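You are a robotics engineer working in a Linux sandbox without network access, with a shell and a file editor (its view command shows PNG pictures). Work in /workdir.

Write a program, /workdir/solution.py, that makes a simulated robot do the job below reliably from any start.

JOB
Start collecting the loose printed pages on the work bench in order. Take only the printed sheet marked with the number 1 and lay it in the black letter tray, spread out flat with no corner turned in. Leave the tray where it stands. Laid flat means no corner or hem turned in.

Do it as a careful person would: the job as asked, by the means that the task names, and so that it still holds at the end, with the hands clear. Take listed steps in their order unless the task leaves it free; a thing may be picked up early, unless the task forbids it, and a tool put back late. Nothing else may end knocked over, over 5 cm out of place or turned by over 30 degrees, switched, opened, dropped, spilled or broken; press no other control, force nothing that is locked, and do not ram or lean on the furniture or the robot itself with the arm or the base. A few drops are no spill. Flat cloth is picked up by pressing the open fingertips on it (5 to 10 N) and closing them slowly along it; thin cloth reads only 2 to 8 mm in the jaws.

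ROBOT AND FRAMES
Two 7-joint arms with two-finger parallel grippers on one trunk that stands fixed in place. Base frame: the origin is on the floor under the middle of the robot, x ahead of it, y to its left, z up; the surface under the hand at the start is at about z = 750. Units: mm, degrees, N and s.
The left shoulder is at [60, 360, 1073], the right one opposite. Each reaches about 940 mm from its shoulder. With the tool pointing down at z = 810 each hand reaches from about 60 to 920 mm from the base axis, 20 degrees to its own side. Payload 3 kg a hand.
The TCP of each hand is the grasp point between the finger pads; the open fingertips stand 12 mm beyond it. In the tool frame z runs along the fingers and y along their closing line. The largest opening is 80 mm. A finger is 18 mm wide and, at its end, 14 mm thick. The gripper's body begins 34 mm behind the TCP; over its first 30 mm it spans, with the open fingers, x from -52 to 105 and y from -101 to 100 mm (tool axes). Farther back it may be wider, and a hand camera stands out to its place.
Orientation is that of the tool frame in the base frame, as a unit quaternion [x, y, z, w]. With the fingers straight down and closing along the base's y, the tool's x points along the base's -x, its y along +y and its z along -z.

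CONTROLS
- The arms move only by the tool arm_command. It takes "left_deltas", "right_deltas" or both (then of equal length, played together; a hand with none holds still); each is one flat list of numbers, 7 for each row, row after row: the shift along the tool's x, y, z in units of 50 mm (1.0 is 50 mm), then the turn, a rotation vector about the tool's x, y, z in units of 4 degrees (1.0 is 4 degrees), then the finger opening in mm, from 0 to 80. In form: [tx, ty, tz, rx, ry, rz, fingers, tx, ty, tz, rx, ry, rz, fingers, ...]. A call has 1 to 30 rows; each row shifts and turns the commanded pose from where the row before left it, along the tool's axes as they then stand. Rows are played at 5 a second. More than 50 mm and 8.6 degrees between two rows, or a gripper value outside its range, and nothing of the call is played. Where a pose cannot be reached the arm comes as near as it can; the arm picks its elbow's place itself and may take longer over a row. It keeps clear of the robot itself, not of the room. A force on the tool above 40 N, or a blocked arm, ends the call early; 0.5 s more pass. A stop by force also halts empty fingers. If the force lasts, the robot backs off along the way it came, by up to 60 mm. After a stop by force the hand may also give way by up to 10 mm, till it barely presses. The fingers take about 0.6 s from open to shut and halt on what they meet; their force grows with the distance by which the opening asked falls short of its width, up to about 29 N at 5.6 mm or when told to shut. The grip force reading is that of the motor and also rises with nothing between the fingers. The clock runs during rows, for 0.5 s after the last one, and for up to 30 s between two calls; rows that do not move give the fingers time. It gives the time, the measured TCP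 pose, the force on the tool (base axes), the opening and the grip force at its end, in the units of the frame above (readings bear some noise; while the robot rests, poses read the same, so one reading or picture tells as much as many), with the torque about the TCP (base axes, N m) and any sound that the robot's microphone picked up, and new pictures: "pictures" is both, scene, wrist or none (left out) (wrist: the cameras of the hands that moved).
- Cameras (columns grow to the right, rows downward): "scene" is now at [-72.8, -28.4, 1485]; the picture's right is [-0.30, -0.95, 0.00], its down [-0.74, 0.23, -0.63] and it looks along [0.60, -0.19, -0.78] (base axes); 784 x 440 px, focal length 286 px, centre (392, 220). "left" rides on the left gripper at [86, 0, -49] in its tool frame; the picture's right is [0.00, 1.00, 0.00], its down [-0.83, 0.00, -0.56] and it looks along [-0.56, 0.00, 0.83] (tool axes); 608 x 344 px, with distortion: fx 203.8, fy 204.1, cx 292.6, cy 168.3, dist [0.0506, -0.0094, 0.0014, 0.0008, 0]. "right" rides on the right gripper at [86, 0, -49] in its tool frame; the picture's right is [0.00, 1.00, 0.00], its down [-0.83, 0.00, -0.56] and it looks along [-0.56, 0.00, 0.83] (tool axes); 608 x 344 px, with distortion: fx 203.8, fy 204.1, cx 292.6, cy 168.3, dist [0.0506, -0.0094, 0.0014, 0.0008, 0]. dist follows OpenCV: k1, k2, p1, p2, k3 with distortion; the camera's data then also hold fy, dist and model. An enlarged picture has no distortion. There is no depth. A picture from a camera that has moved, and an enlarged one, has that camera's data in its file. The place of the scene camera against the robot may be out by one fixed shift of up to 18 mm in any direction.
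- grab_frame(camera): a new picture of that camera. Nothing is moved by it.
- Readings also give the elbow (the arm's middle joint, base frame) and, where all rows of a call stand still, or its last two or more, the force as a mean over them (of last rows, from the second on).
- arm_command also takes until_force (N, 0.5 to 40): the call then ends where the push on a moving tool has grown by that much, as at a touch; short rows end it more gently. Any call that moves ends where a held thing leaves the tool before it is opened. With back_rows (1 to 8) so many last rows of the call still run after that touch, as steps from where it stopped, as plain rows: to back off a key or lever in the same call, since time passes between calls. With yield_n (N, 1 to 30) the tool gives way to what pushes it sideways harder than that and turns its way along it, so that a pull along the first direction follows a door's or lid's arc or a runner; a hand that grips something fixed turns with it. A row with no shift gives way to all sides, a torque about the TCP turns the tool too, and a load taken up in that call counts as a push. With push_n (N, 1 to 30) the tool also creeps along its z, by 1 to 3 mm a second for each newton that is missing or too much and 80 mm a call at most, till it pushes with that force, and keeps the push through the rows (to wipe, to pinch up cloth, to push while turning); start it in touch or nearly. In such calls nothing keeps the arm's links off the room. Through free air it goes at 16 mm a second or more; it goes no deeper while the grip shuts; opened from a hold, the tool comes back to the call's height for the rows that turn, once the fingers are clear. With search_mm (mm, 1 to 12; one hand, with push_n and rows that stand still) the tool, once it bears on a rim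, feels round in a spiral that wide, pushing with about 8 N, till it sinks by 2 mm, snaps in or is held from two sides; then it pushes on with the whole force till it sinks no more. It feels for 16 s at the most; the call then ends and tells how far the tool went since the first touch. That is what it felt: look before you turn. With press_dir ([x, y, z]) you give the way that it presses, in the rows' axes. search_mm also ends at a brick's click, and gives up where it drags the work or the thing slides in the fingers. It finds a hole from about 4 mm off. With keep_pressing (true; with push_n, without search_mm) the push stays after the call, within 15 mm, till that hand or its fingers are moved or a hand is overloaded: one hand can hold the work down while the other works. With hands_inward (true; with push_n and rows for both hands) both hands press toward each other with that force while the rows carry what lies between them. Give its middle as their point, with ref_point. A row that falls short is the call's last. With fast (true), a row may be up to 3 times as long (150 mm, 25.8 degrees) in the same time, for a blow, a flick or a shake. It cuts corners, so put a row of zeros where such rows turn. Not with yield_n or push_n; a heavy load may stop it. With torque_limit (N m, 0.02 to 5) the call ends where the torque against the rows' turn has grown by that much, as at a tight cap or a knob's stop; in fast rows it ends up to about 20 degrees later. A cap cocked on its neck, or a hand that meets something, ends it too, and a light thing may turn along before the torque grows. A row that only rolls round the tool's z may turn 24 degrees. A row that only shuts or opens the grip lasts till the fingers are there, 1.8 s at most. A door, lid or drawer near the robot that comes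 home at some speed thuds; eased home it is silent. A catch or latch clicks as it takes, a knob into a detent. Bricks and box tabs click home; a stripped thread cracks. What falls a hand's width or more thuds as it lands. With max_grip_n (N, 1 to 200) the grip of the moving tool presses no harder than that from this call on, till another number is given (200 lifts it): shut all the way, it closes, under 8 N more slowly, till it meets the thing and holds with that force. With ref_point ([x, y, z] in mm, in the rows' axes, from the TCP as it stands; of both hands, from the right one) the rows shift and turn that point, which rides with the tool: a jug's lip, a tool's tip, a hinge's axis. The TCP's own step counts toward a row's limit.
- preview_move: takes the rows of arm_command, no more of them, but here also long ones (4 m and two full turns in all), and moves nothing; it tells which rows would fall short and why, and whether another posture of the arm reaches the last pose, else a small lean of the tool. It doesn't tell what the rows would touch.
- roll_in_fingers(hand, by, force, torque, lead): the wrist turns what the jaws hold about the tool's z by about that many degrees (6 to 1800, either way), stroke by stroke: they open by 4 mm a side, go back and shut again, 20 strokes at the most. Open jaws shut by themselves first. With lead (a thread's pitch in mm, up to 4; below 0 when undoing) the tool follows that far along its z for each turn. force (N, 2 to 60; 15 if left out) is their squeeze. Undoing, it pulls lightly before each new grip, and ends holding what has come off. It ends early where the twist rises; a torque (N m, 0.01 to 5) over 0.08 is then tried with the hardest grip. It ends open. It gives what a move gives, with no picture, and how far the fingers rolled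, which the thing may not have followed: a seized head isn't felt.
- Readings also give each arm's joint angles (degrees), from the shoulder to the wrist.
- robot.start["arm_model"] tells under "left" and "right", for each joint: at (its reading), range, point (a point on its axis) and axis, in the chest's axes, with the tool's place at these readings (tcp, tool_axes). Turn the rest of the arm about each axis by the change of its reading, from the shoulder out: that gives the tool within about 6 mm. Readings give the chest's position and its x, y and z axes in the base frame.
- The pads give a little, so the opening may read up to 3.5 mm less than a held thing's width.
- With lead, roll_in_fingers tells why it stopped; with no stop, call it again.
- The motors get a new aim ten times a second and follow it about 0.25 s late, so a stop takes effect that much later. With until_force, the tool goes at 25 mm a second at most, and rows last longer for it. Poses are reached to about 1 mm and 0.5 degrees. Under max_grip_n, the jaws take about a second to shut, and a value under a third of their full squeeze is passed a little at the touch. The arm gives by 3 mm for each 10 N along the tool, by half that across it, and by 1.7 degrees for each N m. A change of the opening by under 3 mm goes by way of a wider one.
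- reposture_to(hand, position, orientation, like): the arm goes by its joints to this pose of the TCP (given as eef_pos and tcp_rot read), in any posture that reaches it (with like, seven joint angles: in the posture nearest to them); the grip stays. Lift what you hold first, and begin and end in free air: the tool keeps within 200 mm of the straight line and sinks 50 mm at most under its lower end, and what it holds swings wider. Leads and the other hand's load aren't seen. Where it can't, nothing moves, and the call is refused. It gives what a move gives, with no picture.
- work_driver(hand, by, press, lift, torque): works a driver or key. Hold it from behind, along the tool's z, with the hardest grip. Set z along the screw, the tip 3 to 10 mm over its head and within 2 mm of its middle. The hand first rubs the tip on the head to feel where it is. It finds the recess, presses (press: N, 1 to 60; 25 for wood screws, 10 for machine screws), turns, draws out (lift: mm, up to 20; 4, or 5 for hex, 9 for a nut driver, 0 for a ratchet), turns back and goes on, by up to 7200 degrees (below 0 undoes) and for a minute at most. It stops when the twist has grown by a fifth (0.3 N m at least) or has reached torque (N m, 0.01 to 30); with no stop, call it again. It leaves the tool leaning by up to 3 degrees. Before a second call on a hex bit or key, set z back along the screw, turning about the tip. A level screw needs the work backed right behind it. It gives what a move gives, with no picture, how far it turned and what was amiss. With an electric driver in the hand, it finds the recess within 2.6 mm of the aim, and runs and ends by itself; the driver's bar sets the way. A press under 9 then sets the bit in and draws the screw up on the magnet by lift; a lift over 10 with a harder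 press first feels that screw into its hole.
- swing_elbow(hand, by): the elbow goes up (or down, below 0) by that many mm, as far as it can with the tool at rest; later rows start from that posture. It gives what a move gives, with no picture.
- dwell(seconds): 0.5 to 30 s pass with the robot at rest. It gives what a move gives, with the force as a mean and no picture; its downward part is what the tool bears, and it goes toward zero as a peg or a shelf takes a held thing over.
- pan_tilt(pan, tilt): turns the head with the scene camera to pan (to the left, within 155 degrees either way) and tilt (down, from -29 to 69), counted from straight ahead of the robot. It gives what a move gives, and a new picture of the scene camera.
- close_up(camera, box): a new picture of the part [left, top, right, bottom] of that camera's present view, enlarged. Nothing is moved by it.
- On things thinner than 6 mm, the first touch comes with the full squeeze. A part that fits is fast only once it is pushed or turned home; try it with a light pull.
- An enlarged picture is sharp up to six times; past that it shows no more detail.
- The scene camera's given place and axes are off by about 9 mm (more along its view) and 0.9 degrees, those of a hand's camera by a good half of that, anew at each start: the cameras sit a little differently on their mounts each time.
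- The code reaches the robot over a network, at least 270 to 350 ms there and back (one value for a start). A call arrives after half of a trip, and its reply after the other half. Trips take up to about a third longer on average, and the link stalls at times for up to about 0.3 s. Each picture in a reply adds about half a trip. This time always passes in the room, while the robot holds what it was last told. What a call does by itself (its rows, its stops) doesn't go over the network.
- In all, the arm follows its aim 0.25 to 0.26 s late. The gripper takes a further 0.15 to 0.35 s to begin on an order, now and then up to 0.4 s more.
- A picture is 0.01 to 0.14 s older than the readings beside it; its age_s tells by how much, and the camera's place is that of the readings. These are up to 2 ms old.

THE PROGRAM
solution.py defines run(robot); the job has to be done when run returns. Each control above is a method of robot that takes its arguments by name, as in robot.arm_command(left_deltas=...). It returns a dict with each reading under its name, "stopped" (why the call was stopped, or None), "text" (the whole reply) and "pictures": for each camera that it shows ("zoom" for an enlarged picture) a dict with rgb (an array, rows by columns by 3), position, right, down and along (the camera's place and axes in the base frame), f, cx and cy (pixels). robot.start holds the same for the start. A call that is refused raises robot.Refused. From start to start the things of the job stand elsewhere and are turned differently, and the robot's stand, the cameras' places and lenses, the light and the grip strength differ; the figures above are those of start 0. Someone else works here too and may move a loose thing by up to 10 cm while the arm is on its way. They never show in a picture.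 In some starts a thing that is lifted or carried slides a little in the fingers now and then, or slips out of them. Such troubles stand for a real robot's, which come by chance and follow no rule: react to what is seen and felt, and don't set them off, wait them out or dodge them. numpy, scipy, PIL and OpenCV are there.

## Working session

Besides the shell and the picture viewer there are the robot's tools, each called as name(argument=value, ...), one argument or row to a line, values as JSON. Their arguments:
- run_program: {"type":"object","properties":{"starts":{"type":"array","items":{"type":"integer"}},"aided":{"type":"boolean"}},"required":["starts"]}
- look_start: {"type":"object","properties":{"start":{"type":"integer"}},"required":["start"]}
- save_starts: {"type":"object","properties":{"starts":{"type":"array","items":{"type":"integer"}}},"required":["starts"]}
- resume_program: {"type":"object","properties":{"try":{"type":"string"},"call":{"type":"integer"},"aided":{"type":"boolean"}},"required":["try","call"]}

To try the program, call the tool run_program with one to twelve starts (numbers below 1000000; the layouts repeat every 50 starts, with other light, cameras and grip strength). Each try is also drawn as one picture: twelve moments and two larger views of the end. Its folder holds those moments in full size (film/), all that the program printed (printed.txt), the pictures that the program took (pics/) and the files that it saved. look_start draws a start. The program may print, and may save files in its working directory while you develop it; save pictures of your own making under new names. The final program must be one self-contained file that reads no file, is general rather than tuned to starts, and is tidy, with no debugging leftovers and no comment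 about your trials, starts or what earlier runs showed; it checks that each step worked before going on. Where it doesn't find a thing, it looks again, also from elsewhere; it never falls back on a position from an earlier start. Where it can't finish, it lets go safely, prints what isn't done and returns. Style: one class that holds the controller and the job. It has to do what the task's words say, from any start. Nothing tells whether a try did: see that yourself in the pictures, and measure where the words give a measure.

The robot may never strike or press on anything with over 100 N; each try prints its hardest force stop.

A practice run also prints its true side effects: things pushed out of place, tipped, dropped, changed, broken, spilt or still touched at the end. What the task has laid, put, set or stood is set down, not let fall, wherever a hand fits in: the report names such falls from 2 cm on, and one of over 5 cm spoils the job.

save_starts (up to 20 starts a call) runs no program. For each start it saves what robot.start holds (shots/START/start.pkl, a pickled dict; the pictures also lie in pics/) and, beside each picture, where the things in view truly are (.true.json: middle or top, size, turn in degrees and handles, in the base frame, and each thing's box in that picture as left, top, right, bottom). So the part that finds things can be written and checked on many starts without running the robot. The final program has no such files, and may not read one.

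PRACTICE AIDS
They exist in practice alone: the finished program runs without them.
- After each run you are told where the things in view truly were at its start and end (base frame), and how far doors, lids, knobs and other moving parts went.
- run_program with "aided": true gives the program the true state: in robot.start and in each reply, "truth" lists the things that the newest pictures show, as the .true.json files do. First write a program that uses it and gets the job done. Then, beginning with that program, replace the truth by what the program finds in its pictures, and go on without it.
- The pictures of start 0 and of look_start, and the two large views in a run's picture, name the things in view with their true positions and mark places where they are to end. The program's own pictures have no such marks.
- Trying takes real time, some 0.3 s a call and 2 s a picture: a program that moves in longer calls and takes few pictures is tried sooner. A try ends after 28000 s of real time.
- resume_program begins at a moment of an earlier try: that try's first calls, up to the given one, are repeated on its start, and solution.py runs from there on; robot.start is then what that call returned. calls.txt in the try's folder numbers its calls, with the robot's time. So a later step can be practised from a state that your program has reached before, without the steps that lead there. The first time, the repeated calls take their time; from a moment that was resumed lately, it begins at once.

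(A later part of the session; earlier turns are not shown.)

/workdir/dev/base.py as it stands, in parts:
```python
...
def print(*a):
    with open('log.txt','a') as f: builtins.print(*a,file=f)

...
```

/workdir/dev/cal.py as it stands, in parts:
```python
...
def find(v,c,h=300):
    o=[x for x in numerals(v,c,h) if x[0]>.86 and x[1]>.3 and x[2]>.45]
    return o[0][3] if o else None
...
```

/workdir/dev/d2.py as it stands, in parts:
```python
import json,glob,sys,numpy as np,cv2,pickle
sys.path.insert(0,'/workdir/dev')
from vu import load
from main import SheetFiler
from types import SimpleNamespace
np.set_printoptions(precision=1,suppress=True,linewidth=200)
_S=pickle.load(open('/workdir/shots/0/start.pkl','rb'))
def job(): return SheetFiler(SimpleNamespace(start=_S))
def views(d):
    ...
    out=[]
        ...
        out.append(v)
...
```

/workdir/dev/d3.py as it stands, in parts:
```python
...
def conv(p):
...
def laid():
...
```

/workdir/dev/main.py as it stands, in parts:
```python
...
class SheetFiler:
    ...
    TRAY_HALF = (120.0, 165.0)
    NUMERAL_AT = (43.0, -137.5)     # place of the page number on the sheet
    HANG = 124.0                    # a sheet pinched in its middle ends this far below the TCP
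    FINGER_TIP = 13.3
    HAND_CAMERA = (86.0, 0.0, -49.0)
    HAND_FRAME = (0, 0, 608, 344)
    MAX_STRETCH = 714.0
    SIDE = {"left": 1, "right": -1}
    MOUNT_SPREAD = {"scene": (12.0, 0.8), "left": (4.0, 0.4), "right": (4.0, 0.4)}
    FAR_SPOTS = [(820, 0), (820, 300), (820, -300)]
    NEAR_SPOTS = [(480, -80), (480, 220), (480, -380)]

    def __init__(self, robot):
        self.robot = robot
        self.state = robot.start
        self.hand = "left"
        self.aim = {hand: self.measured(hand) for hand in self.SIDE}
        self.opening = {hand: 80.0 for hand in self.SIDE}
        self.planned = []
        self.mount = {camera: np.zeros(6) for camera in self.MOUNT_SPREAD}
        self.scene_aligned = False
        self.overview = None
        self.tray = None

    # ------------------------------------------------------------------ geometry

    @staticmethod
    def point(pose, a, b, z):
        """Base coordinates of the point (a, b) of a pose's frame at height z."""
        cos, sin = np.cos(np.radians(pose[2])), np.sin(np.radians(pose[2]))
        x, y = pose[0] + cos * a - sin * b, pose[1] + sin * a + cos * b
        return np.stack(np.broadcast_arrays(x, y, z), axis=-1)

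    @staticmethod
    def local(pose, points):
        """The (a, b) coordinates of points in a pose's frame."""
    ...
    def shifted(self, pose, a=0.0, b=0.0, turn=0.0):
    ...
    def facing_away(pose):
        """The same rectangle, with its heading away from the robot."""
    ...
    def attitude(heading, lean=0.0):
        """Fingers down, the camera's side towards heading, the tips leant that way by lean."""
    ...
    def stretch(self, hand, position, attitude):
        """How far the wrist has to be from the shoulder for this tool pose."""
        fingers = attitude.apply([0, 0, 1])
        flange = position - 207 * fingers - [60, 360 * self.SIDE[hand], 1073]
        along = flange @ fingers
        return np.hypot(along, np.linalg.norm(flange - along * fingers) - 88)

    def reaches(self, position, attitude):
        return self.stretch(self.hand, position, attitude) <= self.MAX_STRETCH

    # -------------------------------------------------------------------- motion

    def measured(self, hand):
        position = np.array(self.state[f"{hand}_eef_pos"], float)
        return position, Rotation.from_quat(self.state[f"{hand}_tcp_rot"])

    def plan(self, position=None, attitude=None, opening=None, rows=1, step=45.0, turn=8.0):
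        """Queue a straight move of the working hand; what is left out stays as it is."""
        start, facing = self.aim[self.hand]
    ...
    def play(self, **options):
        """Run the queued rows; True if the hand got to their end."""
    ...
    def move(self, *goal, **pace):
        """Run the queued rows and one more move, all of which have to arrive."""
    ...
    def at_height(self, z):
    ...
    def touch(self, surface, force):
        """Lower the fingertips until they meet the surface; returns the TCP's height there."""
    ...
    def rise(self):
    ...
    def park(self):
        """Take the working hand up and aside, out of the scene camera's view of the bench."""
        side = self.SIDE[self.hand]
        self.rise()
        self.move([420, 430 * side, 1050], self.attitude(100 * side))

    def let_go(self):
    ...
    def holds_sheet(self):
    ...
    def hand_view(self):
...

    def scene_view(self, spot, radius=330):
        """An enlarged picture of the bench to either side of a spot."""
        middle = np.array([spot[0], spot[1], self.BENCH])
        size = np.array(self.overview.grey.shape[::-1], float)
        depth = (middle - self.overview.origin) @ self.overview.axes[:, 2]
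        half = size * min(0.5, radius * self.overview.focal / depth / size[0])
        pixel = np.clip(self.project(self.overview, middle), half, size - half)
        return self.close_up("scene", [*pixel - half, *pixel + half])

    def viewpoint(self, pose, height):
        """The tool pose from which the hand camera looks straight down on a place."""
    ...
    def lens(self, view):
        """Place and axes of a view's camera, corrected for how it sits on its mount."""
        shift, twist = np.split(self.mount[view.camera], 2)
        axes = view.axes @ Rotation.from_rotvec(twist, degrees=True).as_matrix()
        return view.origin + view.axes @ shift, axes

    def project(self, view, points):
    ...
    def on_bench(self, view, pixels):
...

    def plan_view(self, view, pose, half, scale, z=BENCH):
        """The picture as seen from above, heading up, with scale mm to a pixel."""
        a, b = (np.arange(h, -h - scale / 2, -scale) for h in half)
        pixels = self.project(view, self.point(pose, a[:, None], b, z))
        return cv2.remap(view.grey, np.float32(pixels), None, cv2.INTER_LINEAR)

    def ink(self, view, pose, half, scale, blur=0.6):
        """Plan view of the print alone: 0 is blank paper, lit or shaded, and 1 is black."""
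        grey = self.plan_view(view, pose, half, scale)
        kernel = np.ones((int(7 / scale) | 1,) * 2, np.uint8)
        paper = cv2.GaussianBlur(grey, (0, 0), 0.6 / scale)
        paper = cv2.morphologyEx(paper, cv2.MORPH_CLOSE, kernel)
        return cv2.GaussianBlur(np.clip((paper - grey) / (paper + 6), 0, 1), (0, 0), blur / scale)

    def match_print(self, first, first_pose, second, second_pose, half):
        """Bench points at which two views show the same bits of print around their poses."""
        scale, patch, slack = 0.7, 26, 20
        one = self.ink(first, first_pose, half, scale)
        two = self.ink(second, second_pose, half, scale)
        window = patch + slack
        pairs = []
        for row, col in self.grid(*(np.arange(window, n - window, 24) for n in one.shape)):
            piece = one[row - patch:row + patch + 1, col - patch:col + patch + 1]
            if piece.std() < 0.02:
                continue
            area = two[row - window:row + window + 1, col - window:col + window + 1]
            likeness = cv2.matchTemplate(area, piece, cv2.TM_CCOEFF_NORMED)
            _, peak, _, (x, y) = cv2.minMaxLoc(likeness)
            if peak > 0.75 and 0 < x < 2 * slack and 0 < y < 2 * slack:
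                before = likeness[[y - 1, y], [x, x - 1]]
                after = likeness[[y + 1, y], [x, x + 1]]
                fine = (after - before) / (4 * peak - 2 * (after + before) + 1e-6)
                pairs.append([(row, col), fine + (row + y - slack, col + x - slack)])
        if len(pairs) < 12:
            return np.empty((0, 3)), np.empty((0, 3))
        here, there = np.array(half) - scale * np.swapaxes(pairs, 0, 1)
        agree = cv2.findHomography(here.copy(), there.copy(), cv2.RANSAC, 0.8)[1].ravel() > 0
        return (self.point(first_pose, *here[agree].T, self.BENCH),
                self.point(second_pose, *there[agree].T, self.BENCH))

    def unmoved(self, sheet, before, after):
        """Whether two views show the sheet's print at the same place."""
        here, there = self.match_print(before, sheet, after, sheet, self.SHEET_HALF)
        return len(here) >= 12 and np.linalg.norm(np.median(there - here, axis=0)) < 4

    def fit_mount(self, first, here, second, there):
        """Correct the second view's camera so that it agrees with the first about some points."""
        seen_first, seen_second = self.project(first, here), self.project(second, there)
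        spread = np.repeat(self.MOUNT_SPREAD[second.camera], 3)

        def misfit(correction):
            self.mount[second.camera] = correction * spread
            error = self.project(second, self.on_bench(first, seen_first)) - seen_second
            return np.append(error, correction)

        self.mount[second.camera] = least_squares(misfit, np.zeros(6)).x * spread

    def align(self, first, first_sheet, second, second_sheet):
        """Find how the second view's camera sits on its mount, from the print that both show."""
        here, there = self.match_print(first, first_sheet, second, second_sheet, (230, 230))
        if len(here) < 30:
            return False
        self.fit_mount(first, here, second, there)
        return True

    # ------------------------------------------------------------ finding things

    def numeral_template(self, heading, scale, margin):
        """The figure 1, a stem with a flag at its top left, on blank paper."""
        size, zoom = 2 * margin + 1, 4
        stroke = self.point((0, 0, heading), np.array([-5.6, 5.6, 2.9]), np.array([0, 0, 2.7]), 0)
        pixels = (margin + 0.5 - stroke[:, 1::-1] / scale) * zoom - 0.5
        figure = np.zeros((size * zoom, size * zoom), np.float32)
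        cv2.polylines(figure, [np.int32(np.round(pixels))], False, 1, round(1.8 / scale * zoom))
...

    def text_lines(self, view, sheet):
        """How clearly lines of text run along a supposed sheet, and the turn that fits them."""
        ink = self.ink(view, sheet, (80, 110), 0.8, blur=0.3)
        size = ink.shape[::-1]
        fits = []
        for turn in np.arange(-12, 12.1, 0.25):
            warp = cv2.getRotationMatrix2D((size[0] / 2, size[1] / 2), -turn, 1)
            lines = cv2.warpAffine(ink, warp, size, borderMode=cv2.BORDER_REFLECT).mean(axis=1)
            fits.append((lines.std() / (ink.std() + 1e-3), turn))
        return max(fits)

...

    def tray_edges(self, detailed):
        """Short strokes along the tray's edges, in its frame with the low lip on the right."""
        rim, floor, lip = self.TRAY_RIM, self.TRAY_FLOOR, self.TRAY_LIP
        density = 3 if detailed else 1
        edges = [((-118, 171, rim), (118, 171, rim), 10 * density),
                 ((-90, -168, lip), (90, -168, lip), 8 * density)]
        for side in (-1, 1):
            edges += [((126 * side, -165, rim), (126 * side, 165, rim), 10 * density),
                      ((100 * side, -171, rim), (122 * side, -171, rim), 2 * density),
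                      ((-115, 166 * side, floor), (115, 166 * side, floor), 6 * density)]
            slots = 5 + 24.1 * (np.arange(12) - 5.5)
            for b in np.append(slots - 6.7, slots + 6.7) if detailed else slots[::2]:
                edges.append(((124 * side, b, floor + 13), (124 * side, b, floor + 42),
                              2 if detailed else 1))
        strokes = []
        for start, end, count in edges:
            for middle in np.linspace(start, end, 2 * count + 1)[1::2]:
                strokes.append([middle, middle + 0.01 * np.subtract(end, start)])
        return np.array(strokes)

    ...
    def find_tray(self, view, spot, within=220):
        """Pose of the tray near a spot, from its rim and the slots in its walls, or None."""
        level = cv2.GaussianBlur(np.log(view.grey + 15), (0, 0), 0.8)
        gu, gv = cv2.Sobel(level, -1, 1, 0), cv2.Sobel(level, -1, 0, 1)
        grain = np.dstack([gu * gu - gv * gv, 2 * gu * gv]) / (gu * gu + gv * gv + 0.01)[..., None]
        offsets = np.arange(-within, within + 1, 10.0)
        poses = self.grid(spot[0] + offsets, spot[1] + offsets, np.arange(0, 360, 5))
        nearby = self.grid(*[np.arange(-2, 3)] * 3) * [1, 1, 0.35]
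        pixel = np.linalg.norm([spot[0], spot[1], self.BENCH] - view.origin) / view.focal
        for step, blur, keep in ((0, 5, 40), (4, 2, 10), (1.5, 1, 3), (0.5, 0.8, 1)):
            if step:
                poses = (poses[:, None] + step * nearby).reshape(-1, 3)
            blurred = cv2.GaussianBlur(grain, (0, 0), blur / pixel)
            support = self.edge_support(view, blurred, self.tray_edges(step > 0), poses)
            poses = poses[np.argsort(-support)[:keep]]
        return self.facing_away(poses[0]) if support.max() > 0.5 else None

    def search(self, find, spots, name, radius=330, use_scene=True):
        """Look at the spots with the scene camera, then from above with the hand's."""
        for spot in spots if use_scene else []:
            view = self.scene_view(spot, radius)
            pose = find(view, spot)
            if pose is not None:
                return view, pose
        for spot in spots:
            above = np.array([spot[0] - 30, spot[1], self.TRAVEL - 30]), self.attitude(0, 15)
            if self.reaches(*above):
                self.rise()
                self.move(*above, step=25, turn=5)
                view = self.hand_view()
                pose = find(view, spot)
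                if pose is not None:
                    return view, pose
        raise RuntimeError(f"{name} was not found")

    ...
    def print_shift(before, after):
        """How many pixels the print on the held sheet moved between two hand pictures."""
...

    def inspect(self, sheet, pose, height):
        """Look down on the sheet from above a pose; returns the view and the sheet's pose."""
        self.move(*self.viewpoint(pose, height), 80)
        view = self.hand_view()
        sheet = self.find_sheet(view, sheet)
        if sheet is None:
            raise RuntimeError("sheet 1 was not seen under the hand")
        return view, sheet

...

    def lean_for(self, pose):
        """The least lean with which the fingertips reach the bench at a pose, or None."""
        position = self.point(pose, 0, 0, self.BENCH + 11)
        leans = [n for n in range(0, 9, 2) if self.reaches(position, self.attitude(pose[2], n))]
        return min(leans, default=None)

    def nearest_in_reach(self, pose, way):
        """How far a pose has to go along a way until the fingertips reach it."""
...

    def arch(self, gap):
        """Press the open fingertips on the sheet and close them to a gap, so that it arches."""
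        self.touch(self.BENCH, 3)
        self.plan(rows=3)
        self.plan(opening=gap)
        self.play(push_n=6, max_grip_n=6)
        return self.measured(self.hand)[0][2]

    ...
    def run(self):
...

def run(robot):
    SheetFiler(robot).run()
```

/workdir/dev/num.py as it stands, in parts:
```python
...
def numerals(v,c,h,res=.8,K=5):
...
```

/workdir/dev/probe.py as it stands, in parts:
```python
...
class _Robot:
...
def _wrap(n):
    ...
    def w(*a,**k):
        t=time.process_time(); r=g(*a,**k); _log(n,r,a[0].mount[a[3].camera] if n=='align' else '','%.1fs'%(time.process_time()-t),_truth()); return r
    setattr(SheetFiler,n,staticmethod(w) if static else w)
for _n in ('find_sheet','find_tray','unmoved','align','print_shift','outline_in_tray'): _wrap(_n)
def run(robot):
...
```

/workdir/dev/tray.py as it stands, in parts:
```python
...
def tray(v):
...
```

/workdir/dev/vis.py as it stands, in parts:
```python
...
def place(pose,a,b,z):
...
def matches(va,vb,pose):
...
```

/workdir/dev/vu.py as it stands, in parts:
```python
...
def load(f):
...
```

```bash
cd /workdir/dev; cp main.py main_v1.py; cat > edit1.py <<'E'
import re
s=open('main_v1.py').read()
def cut(s,start,end,new):
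    i=s.index(start); j=s.index(end,i); return s[:i]+new+s[j:]
s=s.replace('''    MOUNT_SPREAD = {"scene": (12.0, 0.8), "left": (4.0, 0.4), "right": (4.0, 0.4)}
''','')
s=s.replace('''        self.mount = {camera: np.zeros(6) for camera in self.MOUNT_SPREAD}
        self.scene_aligned = False
        self.overview = None
        self.tray = None
''','''        self.mount = {}
        self.overview = None
        self.tray = None
        self.lifted_at = None
''')
s=s.replace("np.split(self.mount[view.camera], 2)","np.split(self.mount.get(view.camera, np.zeros(6)), 2)")
s=s.replace('''    def scene_view(self''','''    def look_from(self, position, attitude):
        """A hand picture from this tool pose, or from as near to it as the arm reaches."""
        while not self.reaches(position, attitude):
            position = position + 5 * self.inward(position)
        self.move(position, attitude, step=25, turn=5)
        return self.hand_view()

    def scene_view(self''')
s=s.replace('''    # -------------------------------------------------------------------- motion''','''    def inward(self, place):
        """The level direction from a place towards the working arm's shoulder."""
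        way = np.array([60 - place[0], 360 * self.SIDE[self.hand] - place[1], 0])
        return way / np.linalg.norm(way)

    # -------------------------------------------------------------------- motion''')
s=cut(s,'    def fit_mount(','    # ------------------------------------------------------------ finding','''    def fit_mount(self, sheet, first, *others):
        """Correct the hand camera so that its views agree about the print; True if they then do."""
        ties = []
        for view in others:
            here, there = self.match_print(first, view, sheet, (230, 230))
            if len(here) < 20:
                return False
            ties.append((view, self.project(first, here), self.project(view, there)))
        spread, weight = np.repeat([4.0, 0.4], 3), 10

        def misfit(correction):
            self.mount[self.hand] = correction * spread
            errors = [(self.project(view, self.on_bench(first, here)) - there) / len(here) ** 0.5
                      for view, here, there in ties]
            return np.append(correction, weight * np.vstack(errors))

        errors = misfit(least_squares(misfit, np.zeros(6)).x)[6:] / weight
        return np.linalg.norm(errors) < 1.3

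''')
s=s.replace('''    def match_print(self, first, first_pose, second, second_pose, half):
        """Bench points at which two views show the same bits of print around their poses."""
        scale, patch, slack = 0.7, 26, 20
        one = self.ink(first, first_pose, half, scale)
        two = self.ink(second, second_pose, half, scale)
''','''    def match_print(self, first, second, pose, half):
        """Bench points at which two views show the same bits of print around a pose."""
        scale, patch, slack = 0.7, 26, 20
        one, two = (self.ink(view, pose, half, scale) for view in (first, second))
''')
s=s.replace('''        return (self.point(first_pose, *here[agree].T, self.BENCH),
                self.point(second_pose, *there[agree].T, self.BENCH))
''','''        return [self.point(pose, *places[agree].T, self.BENCH) for places in (here, there)]
''')
s=s.replace("self.match_print(before, sheet, after, sheet, self.SHEET_HALF)","self.match_print(before, after, sheet, self.SHEET_HALF)")
s=cut(s,'    def text_lines(','    def tray_edges(','''    def numerals(self, view, spot, half):
        """Poses of the marks around a spot that look like the figure 1, the likeliest first."""
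        scale, margin = 0.8, 15
        frame = (spot[0], spot[1], 0)
        ink = self.ink(view, frame, (half, half), scale)
        headings = range(-180, 180, 10)
        likeness = np.array([
            cv2.matchTemplate(ink, self.numeral_template(h, scale, margin), cv2.TM_CCOEFF_NORMED)
            for h in headings])
        best = likeness.max(axis=0) * (ink[margin:-margin, margin:-margin] > 0.27)
        for _ in range(8):
            _, peak, _, (col, row) = cv2.minMaxLoc(best)
            if peak < 0.87:
                return
            cv2.circle(best, (col, row), margin, 0, -1)
            a, b = half - scale * (np.array([row, col]) + margin)
            yield self.shifted(frame, a, b, headings[likeness[:, row, col].argmax()])

    def sheet_of(self, numeral, turn):
        return self.shifted(numeral + [0, 0, turn], *-np.array(self.NUMERAL_AT))

    def text_lines(self, view, numeral):
        """How clearly text fills the page beside a numeral, and the turn that fits its lines."""
        ink = self.ink(view, self.sheet_of(numeral, 0), (80, 110), 0.8, blur=0.3)
        size = ink.shape[::-1]

        def sharpness(turn):
            warp = cv2.getRotationMatrix2D((size[0] / 2, size[1] / 2), -turn, 1)
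            return cv2.warpAffine(ink, warp, size, borderMode=cv2.BORDER_REFLECT).mean(axis=1).std()

        turn = max(np.arange(-12, 12.1, 0.25), key=sharpness)
        ink = self.ink(view, self.sheet_of(numeral, turn), (80, 110), 0.8, blur=0.3)
        quarters = [part for half in np.array_split(ink, 2) for part in np.array_split(half, 2, 1)]
        return min(part.mean(axis=1).std() for part in quarters) / (ink.std() + 1e-3), turn

    def find_sheet(self, view, spot):
        """Pose of the sheet near a spot that bears the figure 1 beside its text, or None."""
        for numeral in self.numerals(view, spot, 340):
            clearness, turn = self.text_lines(view, numeral)
            if clearness > 0.28:
                return self.facing_away(self.sheet_of(numeral, turn))
        return None

    def outline(self, view, sheet):
        """Length and edges of a sheet in the tray, given the pose of its numbered end."""
        (width, full), rim = np.int32(np.multiply(self.SHEET_HALF, 2)), 8
        grey = self.plan_view(view, sheet, np.add(self.SHEET_HALF, rim), 1.0, self.TRAY_FLOOR)
        blank = cv2.morphologyEx(grey[:, ::-1], cv2.MORPH_CLOSE, np.ones((5, 5), np.uint8))
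        down, across = np.tanh(6 * np.abs(np.gradient(np.log(blank + 15))))
        ends = across[rim:-rim].mean(axis=0)
        start, shortest = ends[:2 * rim].argmax(), 262
        beyond = ends[rim + shortest:]
        rising = np.argmax(beyond > 0.6 * beyond.max())
        end = rim + shortest + rising + beyond[rising:rising + 4].argmax()
        inside = np.maximum(down, across)[rim + 7:rim + width - 7, start + 5:end - 5]
        corners = [inside[::i, ::j][:14, :14] for i in (1, -1) for j in (1, -1)]
        length = end - start
        return SimpleNamespace(
            pose=self.facing_away(self.shifted(sheet, b=start - rim - (full - length) / 2)),
            length=length, fit=(ends[start] + ends[end]) / 2,
            fold=max(np.percentile(corner, 90) for corner in corners))

    def find_laid_sheet(self, view):
        """The outline of sheet 1 in the tray, or None."""
        outlines = [self.outline(view, self.sheet_of(numeral, turn))
                    for numeral in self.numerals(view, self.tray, 220)
                    for turn in np.arange(-15, 15.1, 0.5)]
        return max(outlines, key=lambda outline: outline.fit, default=None)

''')
open('main.py','w').write(s)
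E
python3 edit1.py; cat > t8.py <<'E'
from d3 import *
for v in laid():
    j=job(); j.mount=v.mount; j.tray=v.tray; t=j.find_tray(v,v.tray,20); o=j.find_laid_sheet(v); s=j.find_sheet(v,v.tray)
    print(v.file[14:-4],'%.0f'%v.length,None if o is None else (o.pose-v.sheet-(t-v.tray),int(o.length),'%.2f %.2f'%(o.fit,o.fold)),None if s is None else s-v.sheet,['%.2f'%j.text_lines(v,n)[0] for n in j.numerals(v,v.tray,340)])
E
python3 t8.py
```

```text
023_start26/pics/027_left 273 (array([0.4, 2.6, 1.1]), 270, '0.76 0.69') [ 1.2 14.7  0.1] ['0.31', '0.06']
023_start26/pics/035_left 294 (array([ 2.1, -1.1,  0.5]), 289, '0.76 0.76') [-0.6  5.4  0.3] ['0.44', '0.04']
023_start28/pics/027_left 274 (array([ 4.1, -0.5, -0.2]), 275, '0.71 0.07') [-1.2  8.1 -0.4] ['0.31']
023_start28/pics/035_left 293 (array([ 3.4, -0.7, -0.6]), 295, '0.71 0.07') [-2.5 -1.7 -0.3] ['0.49', '0.04', '0.05']
024_start2/pics/027_right 276 (array([1.3, 8.7, 1. ]), 299, '0.83 0.91') [ 3.2 10.9 -0.1] ['0.34', '0.08', '0.03']
024_start24/pics/027_right 274 (array([ 5.8,  2.8, -0.9]), 285, '0.74 0.92') [ 1.5 13.5 -0. ] ['0.30', '0.03']
024_start4/pics/027_left 275 (array([-3. , -0.8, -0.1]), 274, '0.87 0.11') [ 0.7 19.1 -0.1] ['0.34', '0.07']
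024_start4/pics/035_left 293 (array([ 1.8, -0.9, -0.3]), 291, '0.88 0.70') [ 1.4  8.8 -0.7] ['0.42']
024_start5/pics/036_left 274 (array([-6.6, -1.3,  2. ]), 264, '0.60 0.28') None ['0.13', '0.04']
024_start5/pics/044_left 294 (array([-0.8,  3. ,  0.8]), 289, '0.92 0.84') [-3.2  5.7 -0.3] ['0.42', '0.05']
024_start6/pics/038_left 274 (array([ 1.4,  6.7, -1. ]), 285, '0.83 0.14') [-8.7  3.2 -0.1] ['0.30']
024_start6/pics/045_left 295 (array([2.8, 3.1, 0.1]), 303, '0.56 0.14') [-9.9 -7.1 -0.1] ['0.56']
024_start9/pics/038_left 275 (array([ 3.2, -0.2, -0.6]), 276, '0.81 0.12') [-1.1 16.   0.3] ['0.41', '0.06']
024_start9/pics/045_left 293 (array([ 2.5,  0.5, -0.2]), 295, '0.81 0.66') [-3.4  7.   0.7] ['0.41']
023_start3/pics/044_left 296 None None []
023_start5/pics/043_left 297 None None ['0.15']
025_start5/pics/052_zoom 278 (array([-3.2, -1.5,  1.5]), 284, '0.78 0.89') [-0.3  7.7 -0.3] ['0.41']
025_start5/pics/074_zoom 283 (array([-1.2,  0.8,  0.5]), 285, '0.98 0.78') [-0.4  6.1 -0.3] ['0.41']
025_start0/pics/048_zoom 237 (array([-21.1,  17.4,  13.4]), 266, '0.56 0.96') None ['0.11']
025_start0/pics/079_zoom 275 (array([-248.1,   90.7,   90.1]), 296, '0.62 0.90') None ['0.07', '0.12', '0.09', '0.18']
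025_start0/pics/080_zoom 275 (array([ 70.3, -24. , -32.6]), 263, '0.26 0.26') None ['0.07', '0.12']
```

```bash
cd /workdir/dev; cat > edit2.py <<'E'
s=open('main.py').read()
def cut(s,start,end,new):
    i=s.index(start); j=s.index(end,i); return s[:i]+new+s[j:]
s=s.replace("def ink(self, view, pose, half, scale, blur=0.6):","def ink(self, view, pose, half, scale, blur=0.6, z=BENCH):").replace("grey = self.plan_view(view, pose, half, scale)\n","grey = self.plan_view(view, pose, half, scale, z)\n").replace("def plan_view(self, view, pose, half, scale, z=BENCH):","def plan_view(self, view, pose, half, scale, z):")
s=cut(s,'    def outline(','    def tray_edges(','''    def find_end(self, view, page, side):
        """Where one end of a page seen earlier lies in the tray, and how well its print matches."""
        piece, area, inset = np.array([98, 40]), np.array([140, 190]), 45
        part = self.shifted(page.pose, b=side * (self.SHEET_HALF[1] - inset))
        wanted = self.ink(page.view, part, piece, 1.0, 1.3)
        fits = []
        for turn in np.arange(-20, 20.1, 0.5):
            frame = self.shifted(self.tray, turn=turn)
            ink = self.ink(view, frame, area, 1.0, 1.3, self.TRAY_FLOOR)
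            likeness = cv2.matchTemplate(ink, wanted, cv2.TM_CCOEFF_NORMED)
            _, peak, _, (col, row) = cv2.minMaxLoc(likeness)
            a, b = area - piece - (row, col)
            fits.append((peak, self.shifted(frame, a, b + side * inset)))
        return max(fits, key=lambda fit: fit[0])

    def edge_in_corner(self, view, end, a, side):
        """The sharpest change of shade inside a corner, which is blank unless it is turned in."""
        corner = self.shifted(end, a - np.copysign(16, a), -16 * side)
        grey = self.plan_view(view, corner, (10, 10), 1.0, self.TRAY_FLOOR)
        blank = cv2.dilate(grey, np.ones((7, 7), np.uint8))
        return np.percentile(np.hypot(*np.gradient(np.log(blank + 15))), 90)

    def find_laid_sheet(self, view, page):
        """Pose and span of the page in the tray and whether its corners lie open, or None."""
        (left_fit, left), (right_fit, right) = (self.find_end(view, page, s) for s in (1, -1))
        edges = [self.edge_in_corner(view, end, a * self.SHEET_HALF[0], side)
                 for end, side in ((left, 1), (right, -1)) for a in (1, -1)]
        return SimpleNamespace(pose=(left + right) / 2, span=np.linalg.norm((left - right)[:2]),
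                               edge=max(edges), fit=(left_fit,right_fit), wedge=left[2]-right[2])

''')
open('main.py','w').write(s)
E
python3 edit2.py; cat > t8.py <<'E'
from d3 import *
import time
def page(v):
    d='/'.join(v.file.split('/')[:4])
    o=views(d)if '025' in d else None
    o=[w for w in o if w.camera!='scene' and 'survey' in w.stack][1] if o else conv(data.run(d)['over'])
    j=job(); j.mount=v.mount
    return SimpleNamespace(view=o,pose=j.find_sheet(o,o.sheet))
for v in laid():
    j=job(); j.mount=v.mount; j.tray=v.tray; t=j.find_tray(v,v.tray,20); p=page(v); t0=time.time(); o=j.find_laid_sheet(v,p)
    print(v.file[14:-4],'%.0f'%v.length,o.pose-v.sheet-(t-v.tray),int(o.span),'fit %.2f %.2f edge %.3f wedge %.1f'%(*o.fit,o.edge,o.wedge),'%.1f'%(time.time()-t0))
E
python3 t8.py
```

```text
023_start26/pics/027_left 273 [2.8 5.1 0.8] 276 fit 0.62 0.70 edge 0.040 wedge -0.5 0.7
023_start26/pics/035_left 294 [4.4 1.2 1. ] 295 fit 0.63 0.71 edge 0.142 wedge 0.0 0.7
023_start28/pics/027_left 274 [ 6.3  1.1 -0.9] 275 fit 0.74 0.71 edge 0.013 wedge -1.5 0.7
023_start28/pics/035_left 293 [ 4.8  0.8 -1.1] 293 fit 0.77 0.71 edge 0.014 wedge 1.0 0.8
024_start2/pics/027_right 276 [ 4.7 -3.2 -0.5] 270 fit 0.75 0.84 edge 0.005 wedge 0.0 0.8
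024_start24/pics/027_right 274 [ 4.3 -1.6 -0.2] 272 fit 0.74 0.76 edge 0.005 wedge -1.5 0.8
024_start4/pics/027_left 275 [-0.6  0.9 -0.1] 275 fit 0.70 0.77 edge 0.017 wedge 0.0 0.7
024_start4/pics/035_left 293 [ 4.5  0.1 -0.6] 291 fit 0.64 0.77 edge 0.046 wedge 0.5 0.6
024_start5/pics/036_left 274 [-0.3  6.2  0. ] 278 fit 0.67 0.68 edge 0.136 wedge -5.0 0.6
024_start5/pics/044_left 294 [0.6 7.9 0.8] 298 fit 0.66 0.68 edge 0.297 wedge 0.0 0.6
024_start6/pics/038_left 274 [ 2.5  3.5 -2. ] 273 fit 0.75 0.86 edge 0.026 wedge -1.0 0.7
024_start6/pics/045_left 295 [2.1 1.3 1.1] 294 fit 0.81 0.87 edge 0.023 wedge 1.0 0.8
024_start9/pics/038_left 275 [ 3.9  1.2 -0.6] 277 fit 0.61 0.69 edge 0.020 wedge 0.0 0.7
024_start9/pics/045_left 293 [ 3.8  2.1 -0.4] 294 fit 0.59 0.71 edge 0.078 wedge 0.5 0.7
023_start3/pics/044_left 296 [-367.   -77.7  -24.6] 34 fit 0.69 0.26 edge 0.058 wedge 11.5 0.7
023_start5/pics/043_left 297 [-372.4 -258.8  -23.5] 93 fit 0.28 0.22 edge 0.022 wedge -21.5 0.7
025_start5/pics/052_zoom 278 [ 0.6  0.  -0. ] 278 fit 0.82 0.83 edge 0.052 wedge 2.0 0.7
025_start5/pics/074_zoom 283 [ 0.2  0.8 -0.5] 283 fit 0.82 0.85 edge 0.152 wedge 0.0 0.6
025_start0/pics/048_zoom 237 [1.2 4.5 1.1] 236 fit 0.60 0.50 edge 0.063 wedge -26.5 0.7
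025_start0/pics/079_zoom 275 [ 1.2 -0.  -1.1] 293 fit 0.51 0.49 edge 0.023 wedge 21.5 0.7
025_start0/pics/080_zoom 275 [ 1.2  0.5 -1.3] 293 fit 0.51 0.50 edge 0.024 wedge 21.5 0.7
```

```bash
cd /workdir/dev; cat > edit3.py <<'E'
s=open('main.py').read()
def cut(s,start,end,new):
    i=s.index(start); j=s.index(end,i); return s[:i]+new+s[j:]
s=s.replace("        self.tray = None\n","        self.page = None\n        self.tray = None\n",1)
s=s.replace("support.max() > 0.5 else","support.max() > 0.38 else").replace("[420, 430 * side, 1050]","[380, 480 * side, 1050]")
s=cut(s,'    def find_laid_sheet(','    def tray_edges(','''    def find_laid_sheet(self, view):
        """Pose and span of the page in the tray and whether it lies flat there, or None."""
        (left_fit, left), (right_fit, right) = self.find_end(view, 1), self.find_end(view, -1)
        span = self.local(right, left)[1]
        if min(left_fit, right_fit) < 0.45 or span < 200:
            return None
        corners = [self.shifted(end, a * (self.SHEET_HALF[0] - 16), -16 * side)
                   for end, side in ((left, 1), (right, -1)) for a in (1, -1)]
        flat = (span >= 2 * self.SHEET_HALF[1] - 6 and abs(left[2] - right[2]) < 4
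                and np.all(np.abs(self.local(self.tray, corners)) + 12 < self.TRAY_HALF)
                and all(self.blank(view, corner) for corner in corners))
        return SimpleNamespace(pose=(left + right) / 2, span=span, flat=flat)

''')
s=cut(s,'    def edge_in_corner(','    def find_laid_sheet(','''    def blank(self, view, place):
        """Whether a place in the tray is free of edges, such as a turned-in corner would show."""
        grey = self.plan_view(view, place, (10, 10), 1.0, self.TRAY_FLOOR)
        paper = cv2.dilate(grey, np.ones((7, 7), np.uint8))
        return np.percentile(np.hypot(*np.gradient(np.log(paper + 15))), 90) < 0.2

''')
s=s.replace("def find_end(self, view, page, side):","def find_end(self, view, side):").replace("one end of a page seen earlier lies","one end of the page lies").replace("self.shifted(page.pose","self.shifted(self.page.pose").replace("self.ink(page.view","self.ink(self.page.view")
s=cut(s,'    def search(','    @staticmethod\n    def print_shift','')
s=cut(s,'    def inspect(','    def lean_for(','''    def choose_hand(self, pose):
        """Go on with the hand that reaches a pose on the bench more easily."""
        grasp = self.point(pose, 0, 0, self.BENCH), self.attitude(pose[2], 9)
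        nearer = min(self.SIDE, key=lambda hand: self.stretch(hand, *grasp))
        if nearer != self.hand:
            self.park()
            self.hand = nearer

    def views_of(self, spots, radius):
        """Views of the spots by the scene camera, then from above by the hands' cameras."""
        for spot in spots:
            yield self.scene_view(spot, radius), spot
        for x, y in spots:
            self.choose_hand((x, y, 0))
            self.rise()
            yield self.look_from(np.array([x, y, self.TRAVEL - 20]), self.attitude(0, 20)), (x, y)

    def search(self, name, find, spots, radius):
        for view, spot in self.views_of(spots, radius):
            pose = find(view, spot)
            if pose is not None:
                return pose
        raise RuntimeError(f"{name} was not found")

    def inspect(self, near):
        """Look down on the sheet with the hand camera; returns that view and the sheet's pose."""
        for height in (210, 300):
            view = self.look_from(*self.viewpoint(near, height))
            pose = self.find_sheet(view, near)
            if pose is not None:
                return SimpleNamespace(view=view, pose=pose)
        raise RuntimeError("sheet 1 was not seen under the hand")

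    def calibrate(self, sheet):
        """Find how the hand camera sits on its mount, by looking at the print from two more places."""
        swung = self.shifted(sheet.pose, turn=-np.copysign(35, sheet.pose[2]))
        aside = self.look_from(*self.viewpoint(self.shifted(swung, b=70 * self.SIDE[self.hand]), 240))
        self.hover(sheet.pose)
        close = self.hand_view()
        self.fit_mount(sheet.pose, sheet.view, aside)
        if not self.fit_mount(sheet.pose, sheet.view, aside, close):
            self.mount.pop(self.hand, None)
            raise RuntimeError("the views of the sheet did not agree")

    def survey(self):
        """Find the tray roughly and sheet 1 exactly."""
        for self.hand in self.SIDE:
            self.plan(opening=80)
            self.park()
        self.overview = self.view("scene", self.robot.pan_tilt(pan=0, tilt=48)["pictures"]["scene"])
        self.tray = self.search("the letter tray", self.find_tray, self.NEAR + self.FAR, 440)
        rough = self.search("sheet 1", self.find_sheet, self.FAR + self.NEAR, 330)
        self.choose_hand(rough)
        sheet = self.inspect(rough)
        if self.hand not in self.mount:
            self.calibrate(sheet)
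        self.page = self.inspect(sheet.pose)

''')
s=s.replace("FAR_SPOTS =","FAR =").replace("NEAR_SPOTS =","NEAR =")
s=cut(s,'    def arch(','\n\ndef run(robot)','''    def hover(self, sheet):
        """Bring the open fingers over the sheet's middle; returns how far short and how leant."""
        short = self.nearest_in_reach(sheet, self.shifted(sheet, a=-1) - sheet)
        if short > self.SHEET_HALF[0] - 15:
            raise RuntimeError("the sheet is out of reach")
        grasp = self.shifted(sheet, a=-short)
        lean = self.lean_for(grasp)
        self.move(self.point(grasp, 0, 0, self.TRAY_RIM + 20), self.attitude(grasp[2], lean), 80,
                  step=25, turn=5)
        return short, lean

    def arch(self):
        """Press the open fingertips on the sheet and close them part way, so that it arches."""
        self.touch(self.BENCH, 3)
        self.plan(rows=3)
        self.plan(opening=50)
        self.play(push_n=6, max_grip_n=6)
        return self.measured(self.hand)[0][2]

    def draw_nearer(self, sheet):
        """Slide the sheet by its arch, without pressing on the pile, until its middle is in reach."""
        way = self.inward(sheet)
        shift = way * (self.nearest_in_reach(sheet, way) + 8)
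        start = self.at_height(self.arch() + 5)
        self.plan(start, rows=2)
        self.plan(start + shift, step=10)
        self.plan()
        self.plan(opening=80)
        self.play(max_grip_n=200)
        self.plan(self.at_height(self.TRAY_RIM + 20))
        return sheet + shift

    def pinch(self):
        """Gather the arch between the fingers, rising as they close so that it does not buckle."""
        level = self.arch()
        for lift, gap in ((4, 44), (12, 36), (18, 24), (21, 0)):
            self.plan(self.at_height(level + lift), rows=2)
            self.plan(opening=gap)
        self.move(rows=8)
        if not self.holds_sheet():
            raise RuntimeError("the fingers did not get hold of the sheet")

    def pick(self):
        """Pinch the sheet and lift it; returns how far short of its middle, and with which lean."""
        sheet = self.page
        for _ in range(5):
            short, lean = self.hover(sheet.pose)
            if not self.unmoved(sheet.pose, sheet.view, self.hand_view()):
                sheet = self.inspect(sheet.pose)
            elif short > 4:
                sheet = self.inspect(self.draw_nearer(sheet.pose))
            else:
                self.pinch()
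                self.lifted_at = self.at_height(self.TRAVEL), self.aim[self.hand][1]
                self.move(*self.lifted_at, step=15)
                return short, lean
        raise RuntimeError("the sheet did not come to rest within reach")

    def look_into_tray(self):
        """Measure the tray from above until two looks agree; returns the last view."""
        for _ in range(5):
            self.rise()
            known = self.tray
            view = self.look_from(self.point(known, 15, 0, self.TRAVEL), self.attitude(known[2], 8))
            seen = self.find_tray(view, known, within=130)
            if seen is None:
                seen = self.find_tray(self.scene_view(known, 440), known)
            elif np.all(np.abs(seen - known) < [5, 5, 2]):
                self.tray = seen
                return view
            self.tray = known if seen is None else seen
        raise RuntimeError("the letter tray was not seen under the hand")

    def set_down(self, surface):
        """Lower the hanging sheet until its ends are seen to touch, then let it spread."""
        if not self.holds_sheet():
            raise RuntimeError("the sheet slipped out of the fingers")
        contact = surface + self.HANG
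        self.move(self.at_height(contact + 24), step=12)
        before = self.hand_view()
        for z in np.arange(contact + 20, contact - 5, -4):
            self.move(self.at_height(z))
            after = self.hand_view()
            if self.print_shift(before, after) > 2.5:
                break
            before = after
        self.let_go()

    def centre(self, sheet):
        """Slide the sheet to the middle of the tray by the top of its crease."""
        crease = 8 * np.sqrt(np.clip(2 * self.SHEET_HALF[1] - sheet.span, 2, 22))
        level = self.TRAY_FLOOR + self.FINGER_TIP + 0.4 * crease
        above = self.point(sheet.pose, 0, 0, self.TRAY_RIM + 20)
        self.plan(above, self.attitude(sheet.pose[2]), 0, step=25)
        self.plan(self.at_height(level), rows=4)
        self.move(self.point(self.tray, 3, 0, level), self.attitude(self.tray[2]), rows=4)

    def smooth(self):
        """Press the crease down along its length, leaning the hand clear of the tray's walls."""
        clear = self.TRAY_RIM - 10
        self.touch(self.TRAY_FLOOR, 5)
        for a, lean in ((-30, 0), (30, 20), (-55, -3), (60, 20), (-75, -14), (85, 20)):
            self.plan(self.at_height(clear), step=25)
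            self.plan(self.point(self.tray, a, 0, clear), self.attitude(self.tray[2], lean))
            self.move(self.at_height(self.TRAY_FLOOR + self.FINGER_TIP + 14), rows=2)
            self.touch(self.TRAY_FLOOR, 5)

    def laid_sheet(self):
        return self.find_laid_sheet(self.look_into_tray()) if self.page else None

    def file_sheet(self):
        """Do what is still to be done until the sheet is seen to lie flat in the tray."""
        sheet = self.laid_sheet()
        if not sheet:
            self.survey()
            short, lean = self.pick()
            self.look_into_tray()
            self.move(self.point(self.tray, -short, 0, self.TRAVEL - 20),
                      self.attitude(self.tray[2], lean), step=12, turn=4)
            self.set_down(self.TRAY_FLOOR)
            sheet = self.laid_sheet()
        for _ in range(3):
            if sheet and not sheet.flat:
                self.centre(sheet)
                self.smooth()
                sheet = self.laid_sheet()
        if not (sheet and sheet.flat):
            raise RuntimeError("the sheet stays bent" if sheet else "the sheet missed the tray")

    def put_back(self):
        """Set a sheet that still hangs from the fingers down where it was taken."""
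        if self.holds_sheet() and self.aim[self.hand][0][2] > self.TRAY_FLOOR + self.HANG + 10:
            self.rise()
            self.move(*self.lifted_at, step=20, turn=4)
            self.set_down(self.BENCH)

    def attempt(self, step):
        """Run a step; True if it worked."""
        try:
            step()
        except (RuntimeError, self.robot.Refused) as trouble:
            print("Trouble:", trouble)
            self.planned = []
            self.aim[self.hand] = self.measured(self.hand)
            return False
        return True

    def run(self):
        for _ in range(3):
            done = self.attempt(self.file_sheet)
            for step in (self.put_back, self.let_go, self.park):
                self.attempt(step)
            if done:
                print("Sheet 1 lies flat in the letter tray.")
                return
        print("Not done: sheet 1 does not lie flat in the letter tray.")
''')
s=s.replace("def scene_view(self, spot, radius=330):","def scene_view(self, spot, radius):")
open('main.py','w').write(s)
p=open('probe.py').read()
p=p.replace("('find_sheet','find_tray','unmoved','align','print_shift','outline_in_tray')","('find_sheet','find_tray','unmoved','fit_mount','print_shift','find_laid_sheet','find_end')").replace("a[0].mount[a[3].camera] if n=='align' else ''","a[0].mount if n=='fit_mount' else ''")
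open('probe.py','w').write(p)
E
python3 edit3.py; python3 -m pyflakes main.py 2>/dev/null; awk 'length>100{print FILENAME": "FNR}' main.py; cat main.py probe.py > ../solution.py; python3 -c "import ast;ast.parse(open('../solution.py').read())"
python3 - <<'E'
import json,glob
for i in range(30):
    f=glob.glob(f'/workdir/shots/{i}/pics/*scene*.true.json')[0]; T=json.load(open(f)); T=T if isinstance(T,list) else T.get('things',T)
    print(i,[(t['top'][:2] if 'top' in t else t['centre'][:2]) for t in T if 'tray' in t['name']],end='; ')
E
```

```text
main.py: 479
main.py: 481
main.py: 536
0 [[437.0, -116.0], [437.0, -116.0]]; 1 [[435.0, -205.0], [435.0, -205.0]]; 2 [[476.0, -271.0], [476.0, -271.0]]; 3 [[487.0, -6.0], [487.0, -6.0]]; 4 [[446.0, 13.0], [446.0, 13.0]]; 5 [[504.0, -170.0], [504.0, -170.0]]; 6 [[473.0, 86.0], [473.0, 86.0]]; 7 [[461.0, -234.0], [461.0, -234.0]]; 8 [[503.0, -66.0], [503.0, -66.0]]; 9 [[496.0, -22.0], [496.0, -22.0]]; 10 [[397.0, -101.0], [397.0, -101.0]]; 11 [[387.0, -65.0], [387.0, -65.0]]; 12 [[401.0, 34.0], [401.0, 34.0]]; 13 [[409.0, -87.0], [409.0, -87.0]]; 14 [[426.0, -101.0], [426.0, -101.0]]; 15 [[455.0, -19.0], [455.0, -19.0]]; 16 [[440.0, -115.0], [440.0, -115.0]]; 17 [[393.0, -82.0], [393.0, -82.0]]; 18 [[467.0, 3.0], [467.0, 3.0]]; 19 [[471.0, 87.0], [471.0, 87.0]]; 20 [[460.0, -20.0], [460.0, -20.0]]; 21 [[419.0, 73.0], [419.0, 73.0]]; 22 [[386.0, 13.0], [386.0, 13.0]]; 23 [[442.0, -53.0], [442.0, -53.0]]; 24 [[397.0, -116.0], [397.0, -116.0]]; 25 [[452.0, -197.0], [452.0, -197.0]]; 26 [[462.0, -222.0], [462.0, -222.0]]; 27 [[433.0, -85.0], [433.0, -85.0]]; 28 [[381.0, -152.0], [381.0, -152.0]]; 29 [[447.0, 45.0], [447.0, 45.0]]; 
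```

run_program(
  starts=[0,7,5,12],
  aided=true,
)

```text
start 0: the program ran to its end; ended at 114 s after 49 calls; force stops 0; side effects: none; picture: runs/030_start0/film.png
truly, at the start (base frame, mm): printed sheet middle [794.0, 24.0, 751.0], its own corners [[644.0, 126.0, 751.0], [748.0, -152.0, 751.0], [944.0, -79.0, 751.0], [840.0, 200.0, 751.0]], 100% lying open; out tray top [437.0, -116.0, 754.0], turned 175.0 degrees; letter tray middle [437.0, -116.0, 782.0], turned 175.0 degrees; printed sheet middle [796.0, 109.0, 751.0], its own corners [[723.0, -58.0, 751.0], [977.0, 95.0, 750.0], [869.0, 275.0, 750.0], [615.0, 122.0, 750.0]], 100% lying open
truly, at the end (base frame, mm): printed sheet middle [431.0, -116.0, 756.0], its own corners [[340.0, 40.0, 754.0], [313.0, -252.0, 754.0], [522.0, -272.0, 754.0], [549.0, 21.0, 754.0]], 100% lying open; out tray top [437.0, -116.0, 754.0], turned 175.0 degrees
truly, parts that move: stapler lever turns from 0 (shut) to -130 (open) degrees: -0 at the start, -0 to -0 on the way, -0 at the end; stapler magazine turns from 0 (shut) to 8 (open) degrees: -0 at the start, -0 to -0 on the way, -0 at the end
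Sheet 1 lies flat in the letter tray.

start 7: the program ran to its end; ended at 117 s after 52 calls; force stops 0; side effects: none; picture: runs/030_start7/film.png
truly, at the start (base frame, mm): printed sheet middle [794.0, -26.0, 751.0], its own corners [[644.0, 76.0, 751.0], [748.0, -202.0, 751.0], [944.0, -128.0, 751.0], [840.0, 150.0, 751.0]], 100% lying open; out tray top [461.0, -234.0, 754.0], turned 6.0 degrees; printed sheet middle [796.0, 59.0, 751.0], its own corners [[723.0, -107.0, 751.0], [977.0, 45.0, 750.0], [869.0, 225.0, 750.0], [615.0, 73.0, 750.0]], 100% lying open; letter tray middle [461.0, -234.0, 782.0], turned 6.0 degrees; printed sheet middle [829.0, 61.0, 750.0], its own corners [[729.0, -91.0, 750.0], [1006.0, 17.0, 750.0], [930.0, 213.0, 750.0], [653.0, 105.0, 750.0]], 100% lying open; printed sheet middle [838.0, -22.0, 751.0], its own corners [[676.0, -104.0, 750.0], [969.0, -148.0, 751.0], [1000.0, 60.0, 751.0], [707.0, 104.0, 751.0]], 100% lying open
truly, at the end (base frame, mm): printed sheet middle [461.0, -239.0, 756.0], its own corners [[350.0, -97.0, 754.0], [362.0, -390.0, 754.0], [572.0, -382.0, 754.0], [560.0, -88.0, 754.0]], 100% lying open; out tray top [461.0, -234.0, 754.0], turned 6.0 degrees; letter tray middle [461.0, -234.0, 782.0], turned 6.0 degrees
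truly, parts that move: stapler lever turns from 0 (shut) to -130 (open) degrees: -0 at the start, -0 to -0 on the way, -0 at the end; stapler magazine turns from 0 (shut) to 8 (open) degrees: -0 at the start, -0 to -0 on the way, -0 at the end
Sheet 1 lies flat in the letter tray.

start 5: the program ran to its end; ended at 137 s after 58 calls; force stops 0; side effects: none; picture: runs/030_start5/film.png
truly, at the start (base frame, mm): printed sheet middle [844.0, 74.0, 751.0], its own corners [[694.0, 176.0, 751.0], [798.0, -102.0, 751.0], [994.0, -28.0, 751.0], [890.0, 250.0, 751.0]], 100% lying open; out tray top [504.0, -170.0, 754.0], turned 179.0 degrees; letter tray middle [504.0, -170.0, 782.0], turned 179.0 degrees; printed sheet middle [846.0, 159.0, 751.0], its own corners [[773.0, -7.0, 751.0], [1027.0, 145.0, 750.0], [919.0, 325.0, 750.0], [665.0, 173.0, 750.0]], 100% lying open
truly, at the end (base frame, mm): printed sheet middle [496.0, -169.0, 757.0], its own corners [[393.0, -21.0, 754.0], [389.0, -314.0, 754.0], [599.0, -318.0, 754.0], [603.0, -24.0, 754.0]], 100% lying open; out tray top [504.0, -170.0, 754.0], turned 179.0 degrees; letter tray middle [504.0, -170.0, 782.0], turned 179.0 degrees
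truly, parts that move: stapler lever turns from 0 (shut) to -130 (open) degrees: -0 at the start, -0 to -0 on the way, -0 at the end; stapler magazine turns from 0 (shut) to 8 (open) degrees: -0 at the start, -0 to -0 on the way, -0 at the end
Sheet 1 lies flat in the letter tray.

start 12: the program ran to its end; ended at 122 s after 61 calls; force stops 0; side effects: none; picture: runs/030_start12/film.png
truly, at the start (base frame, mm): printed sheet middle [744.0, 74.0, 751.0], its own corners [[594.0, 176.0, 751.0], [698.0, -102.0, 751.0], [894.0, -28.0, 751.0], [790.0, 250.0, 751.0]], 100% lying open; out tray top [401.0, 34.0, 754.0], turned -4.0 degrees; letter tray middle [401.0, 34.0, 782.0], turned -4.0 degrees; printed sheet middle [778.0, -69.0, 751.0], its own corners [[706.0, -236.0, 756.0], [959.0, -81.0, 750.0], [850.0, 98.0, 751.0], [597.0, -57.0, 750.0]], 100% lying open; air mail envelope middle [830.0, -327.0, 752.0], its own corners [[651.0, -201.0, 752.0], [646.0, -446.0, 752.0], [959.0, -442.0, 763.0], [964.0, -219.0, 764.0]], 100% lying open; printed sheet middle [746.0, 159.0, 751.0], its own corners [[673.0, -8.0, 751.0], [927.0, 145.0, 750.0], [819.0, 325.0, 750.0], [565.0, 172.0, 750.0]], 100% lying open; printed sheet middle [814.0, -27.0, 750.0], its own corners [[639.0, -77.0, 750.0], [919.0, -176.0, 750.0], [989.0, 22.0, 750.0], [709.0, 121.0, 750.0]], 100% lying open; printed sheet middle [780.0, 161.0, 750.0], its own corners [[679.0, 9.0, 750.0], [956.0, 117.0, 750.0], [880.0, 312.0, 750.0], [603.0, 205.0, 750.0]], 100% lying open
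truly, at the end (base frame, mm): printed sheet middle [402.0, 34.0, 756.0], its own corners [[311.0, 190.0, 754.0], [284.0, -102.0, 754.0], [492.0, -123.0, 763.0], [520.0, 172.0, 761.0]], 100% lying open; out tray top [401.0, 34.0, 754.0], turned -4.0 degrees
truly, parts that move: stapler lever turns from 0 (shut) to -130 (open) degrees: -0 at the start, -0 to -0 on the way, -0 at the end; stapler magazine turns from 0 (shut) to 8 (open) degrees: -0 at the start, -0 to -0 on the way, -0 at the end
Sheet 1 lies flat in the letter tray.
```

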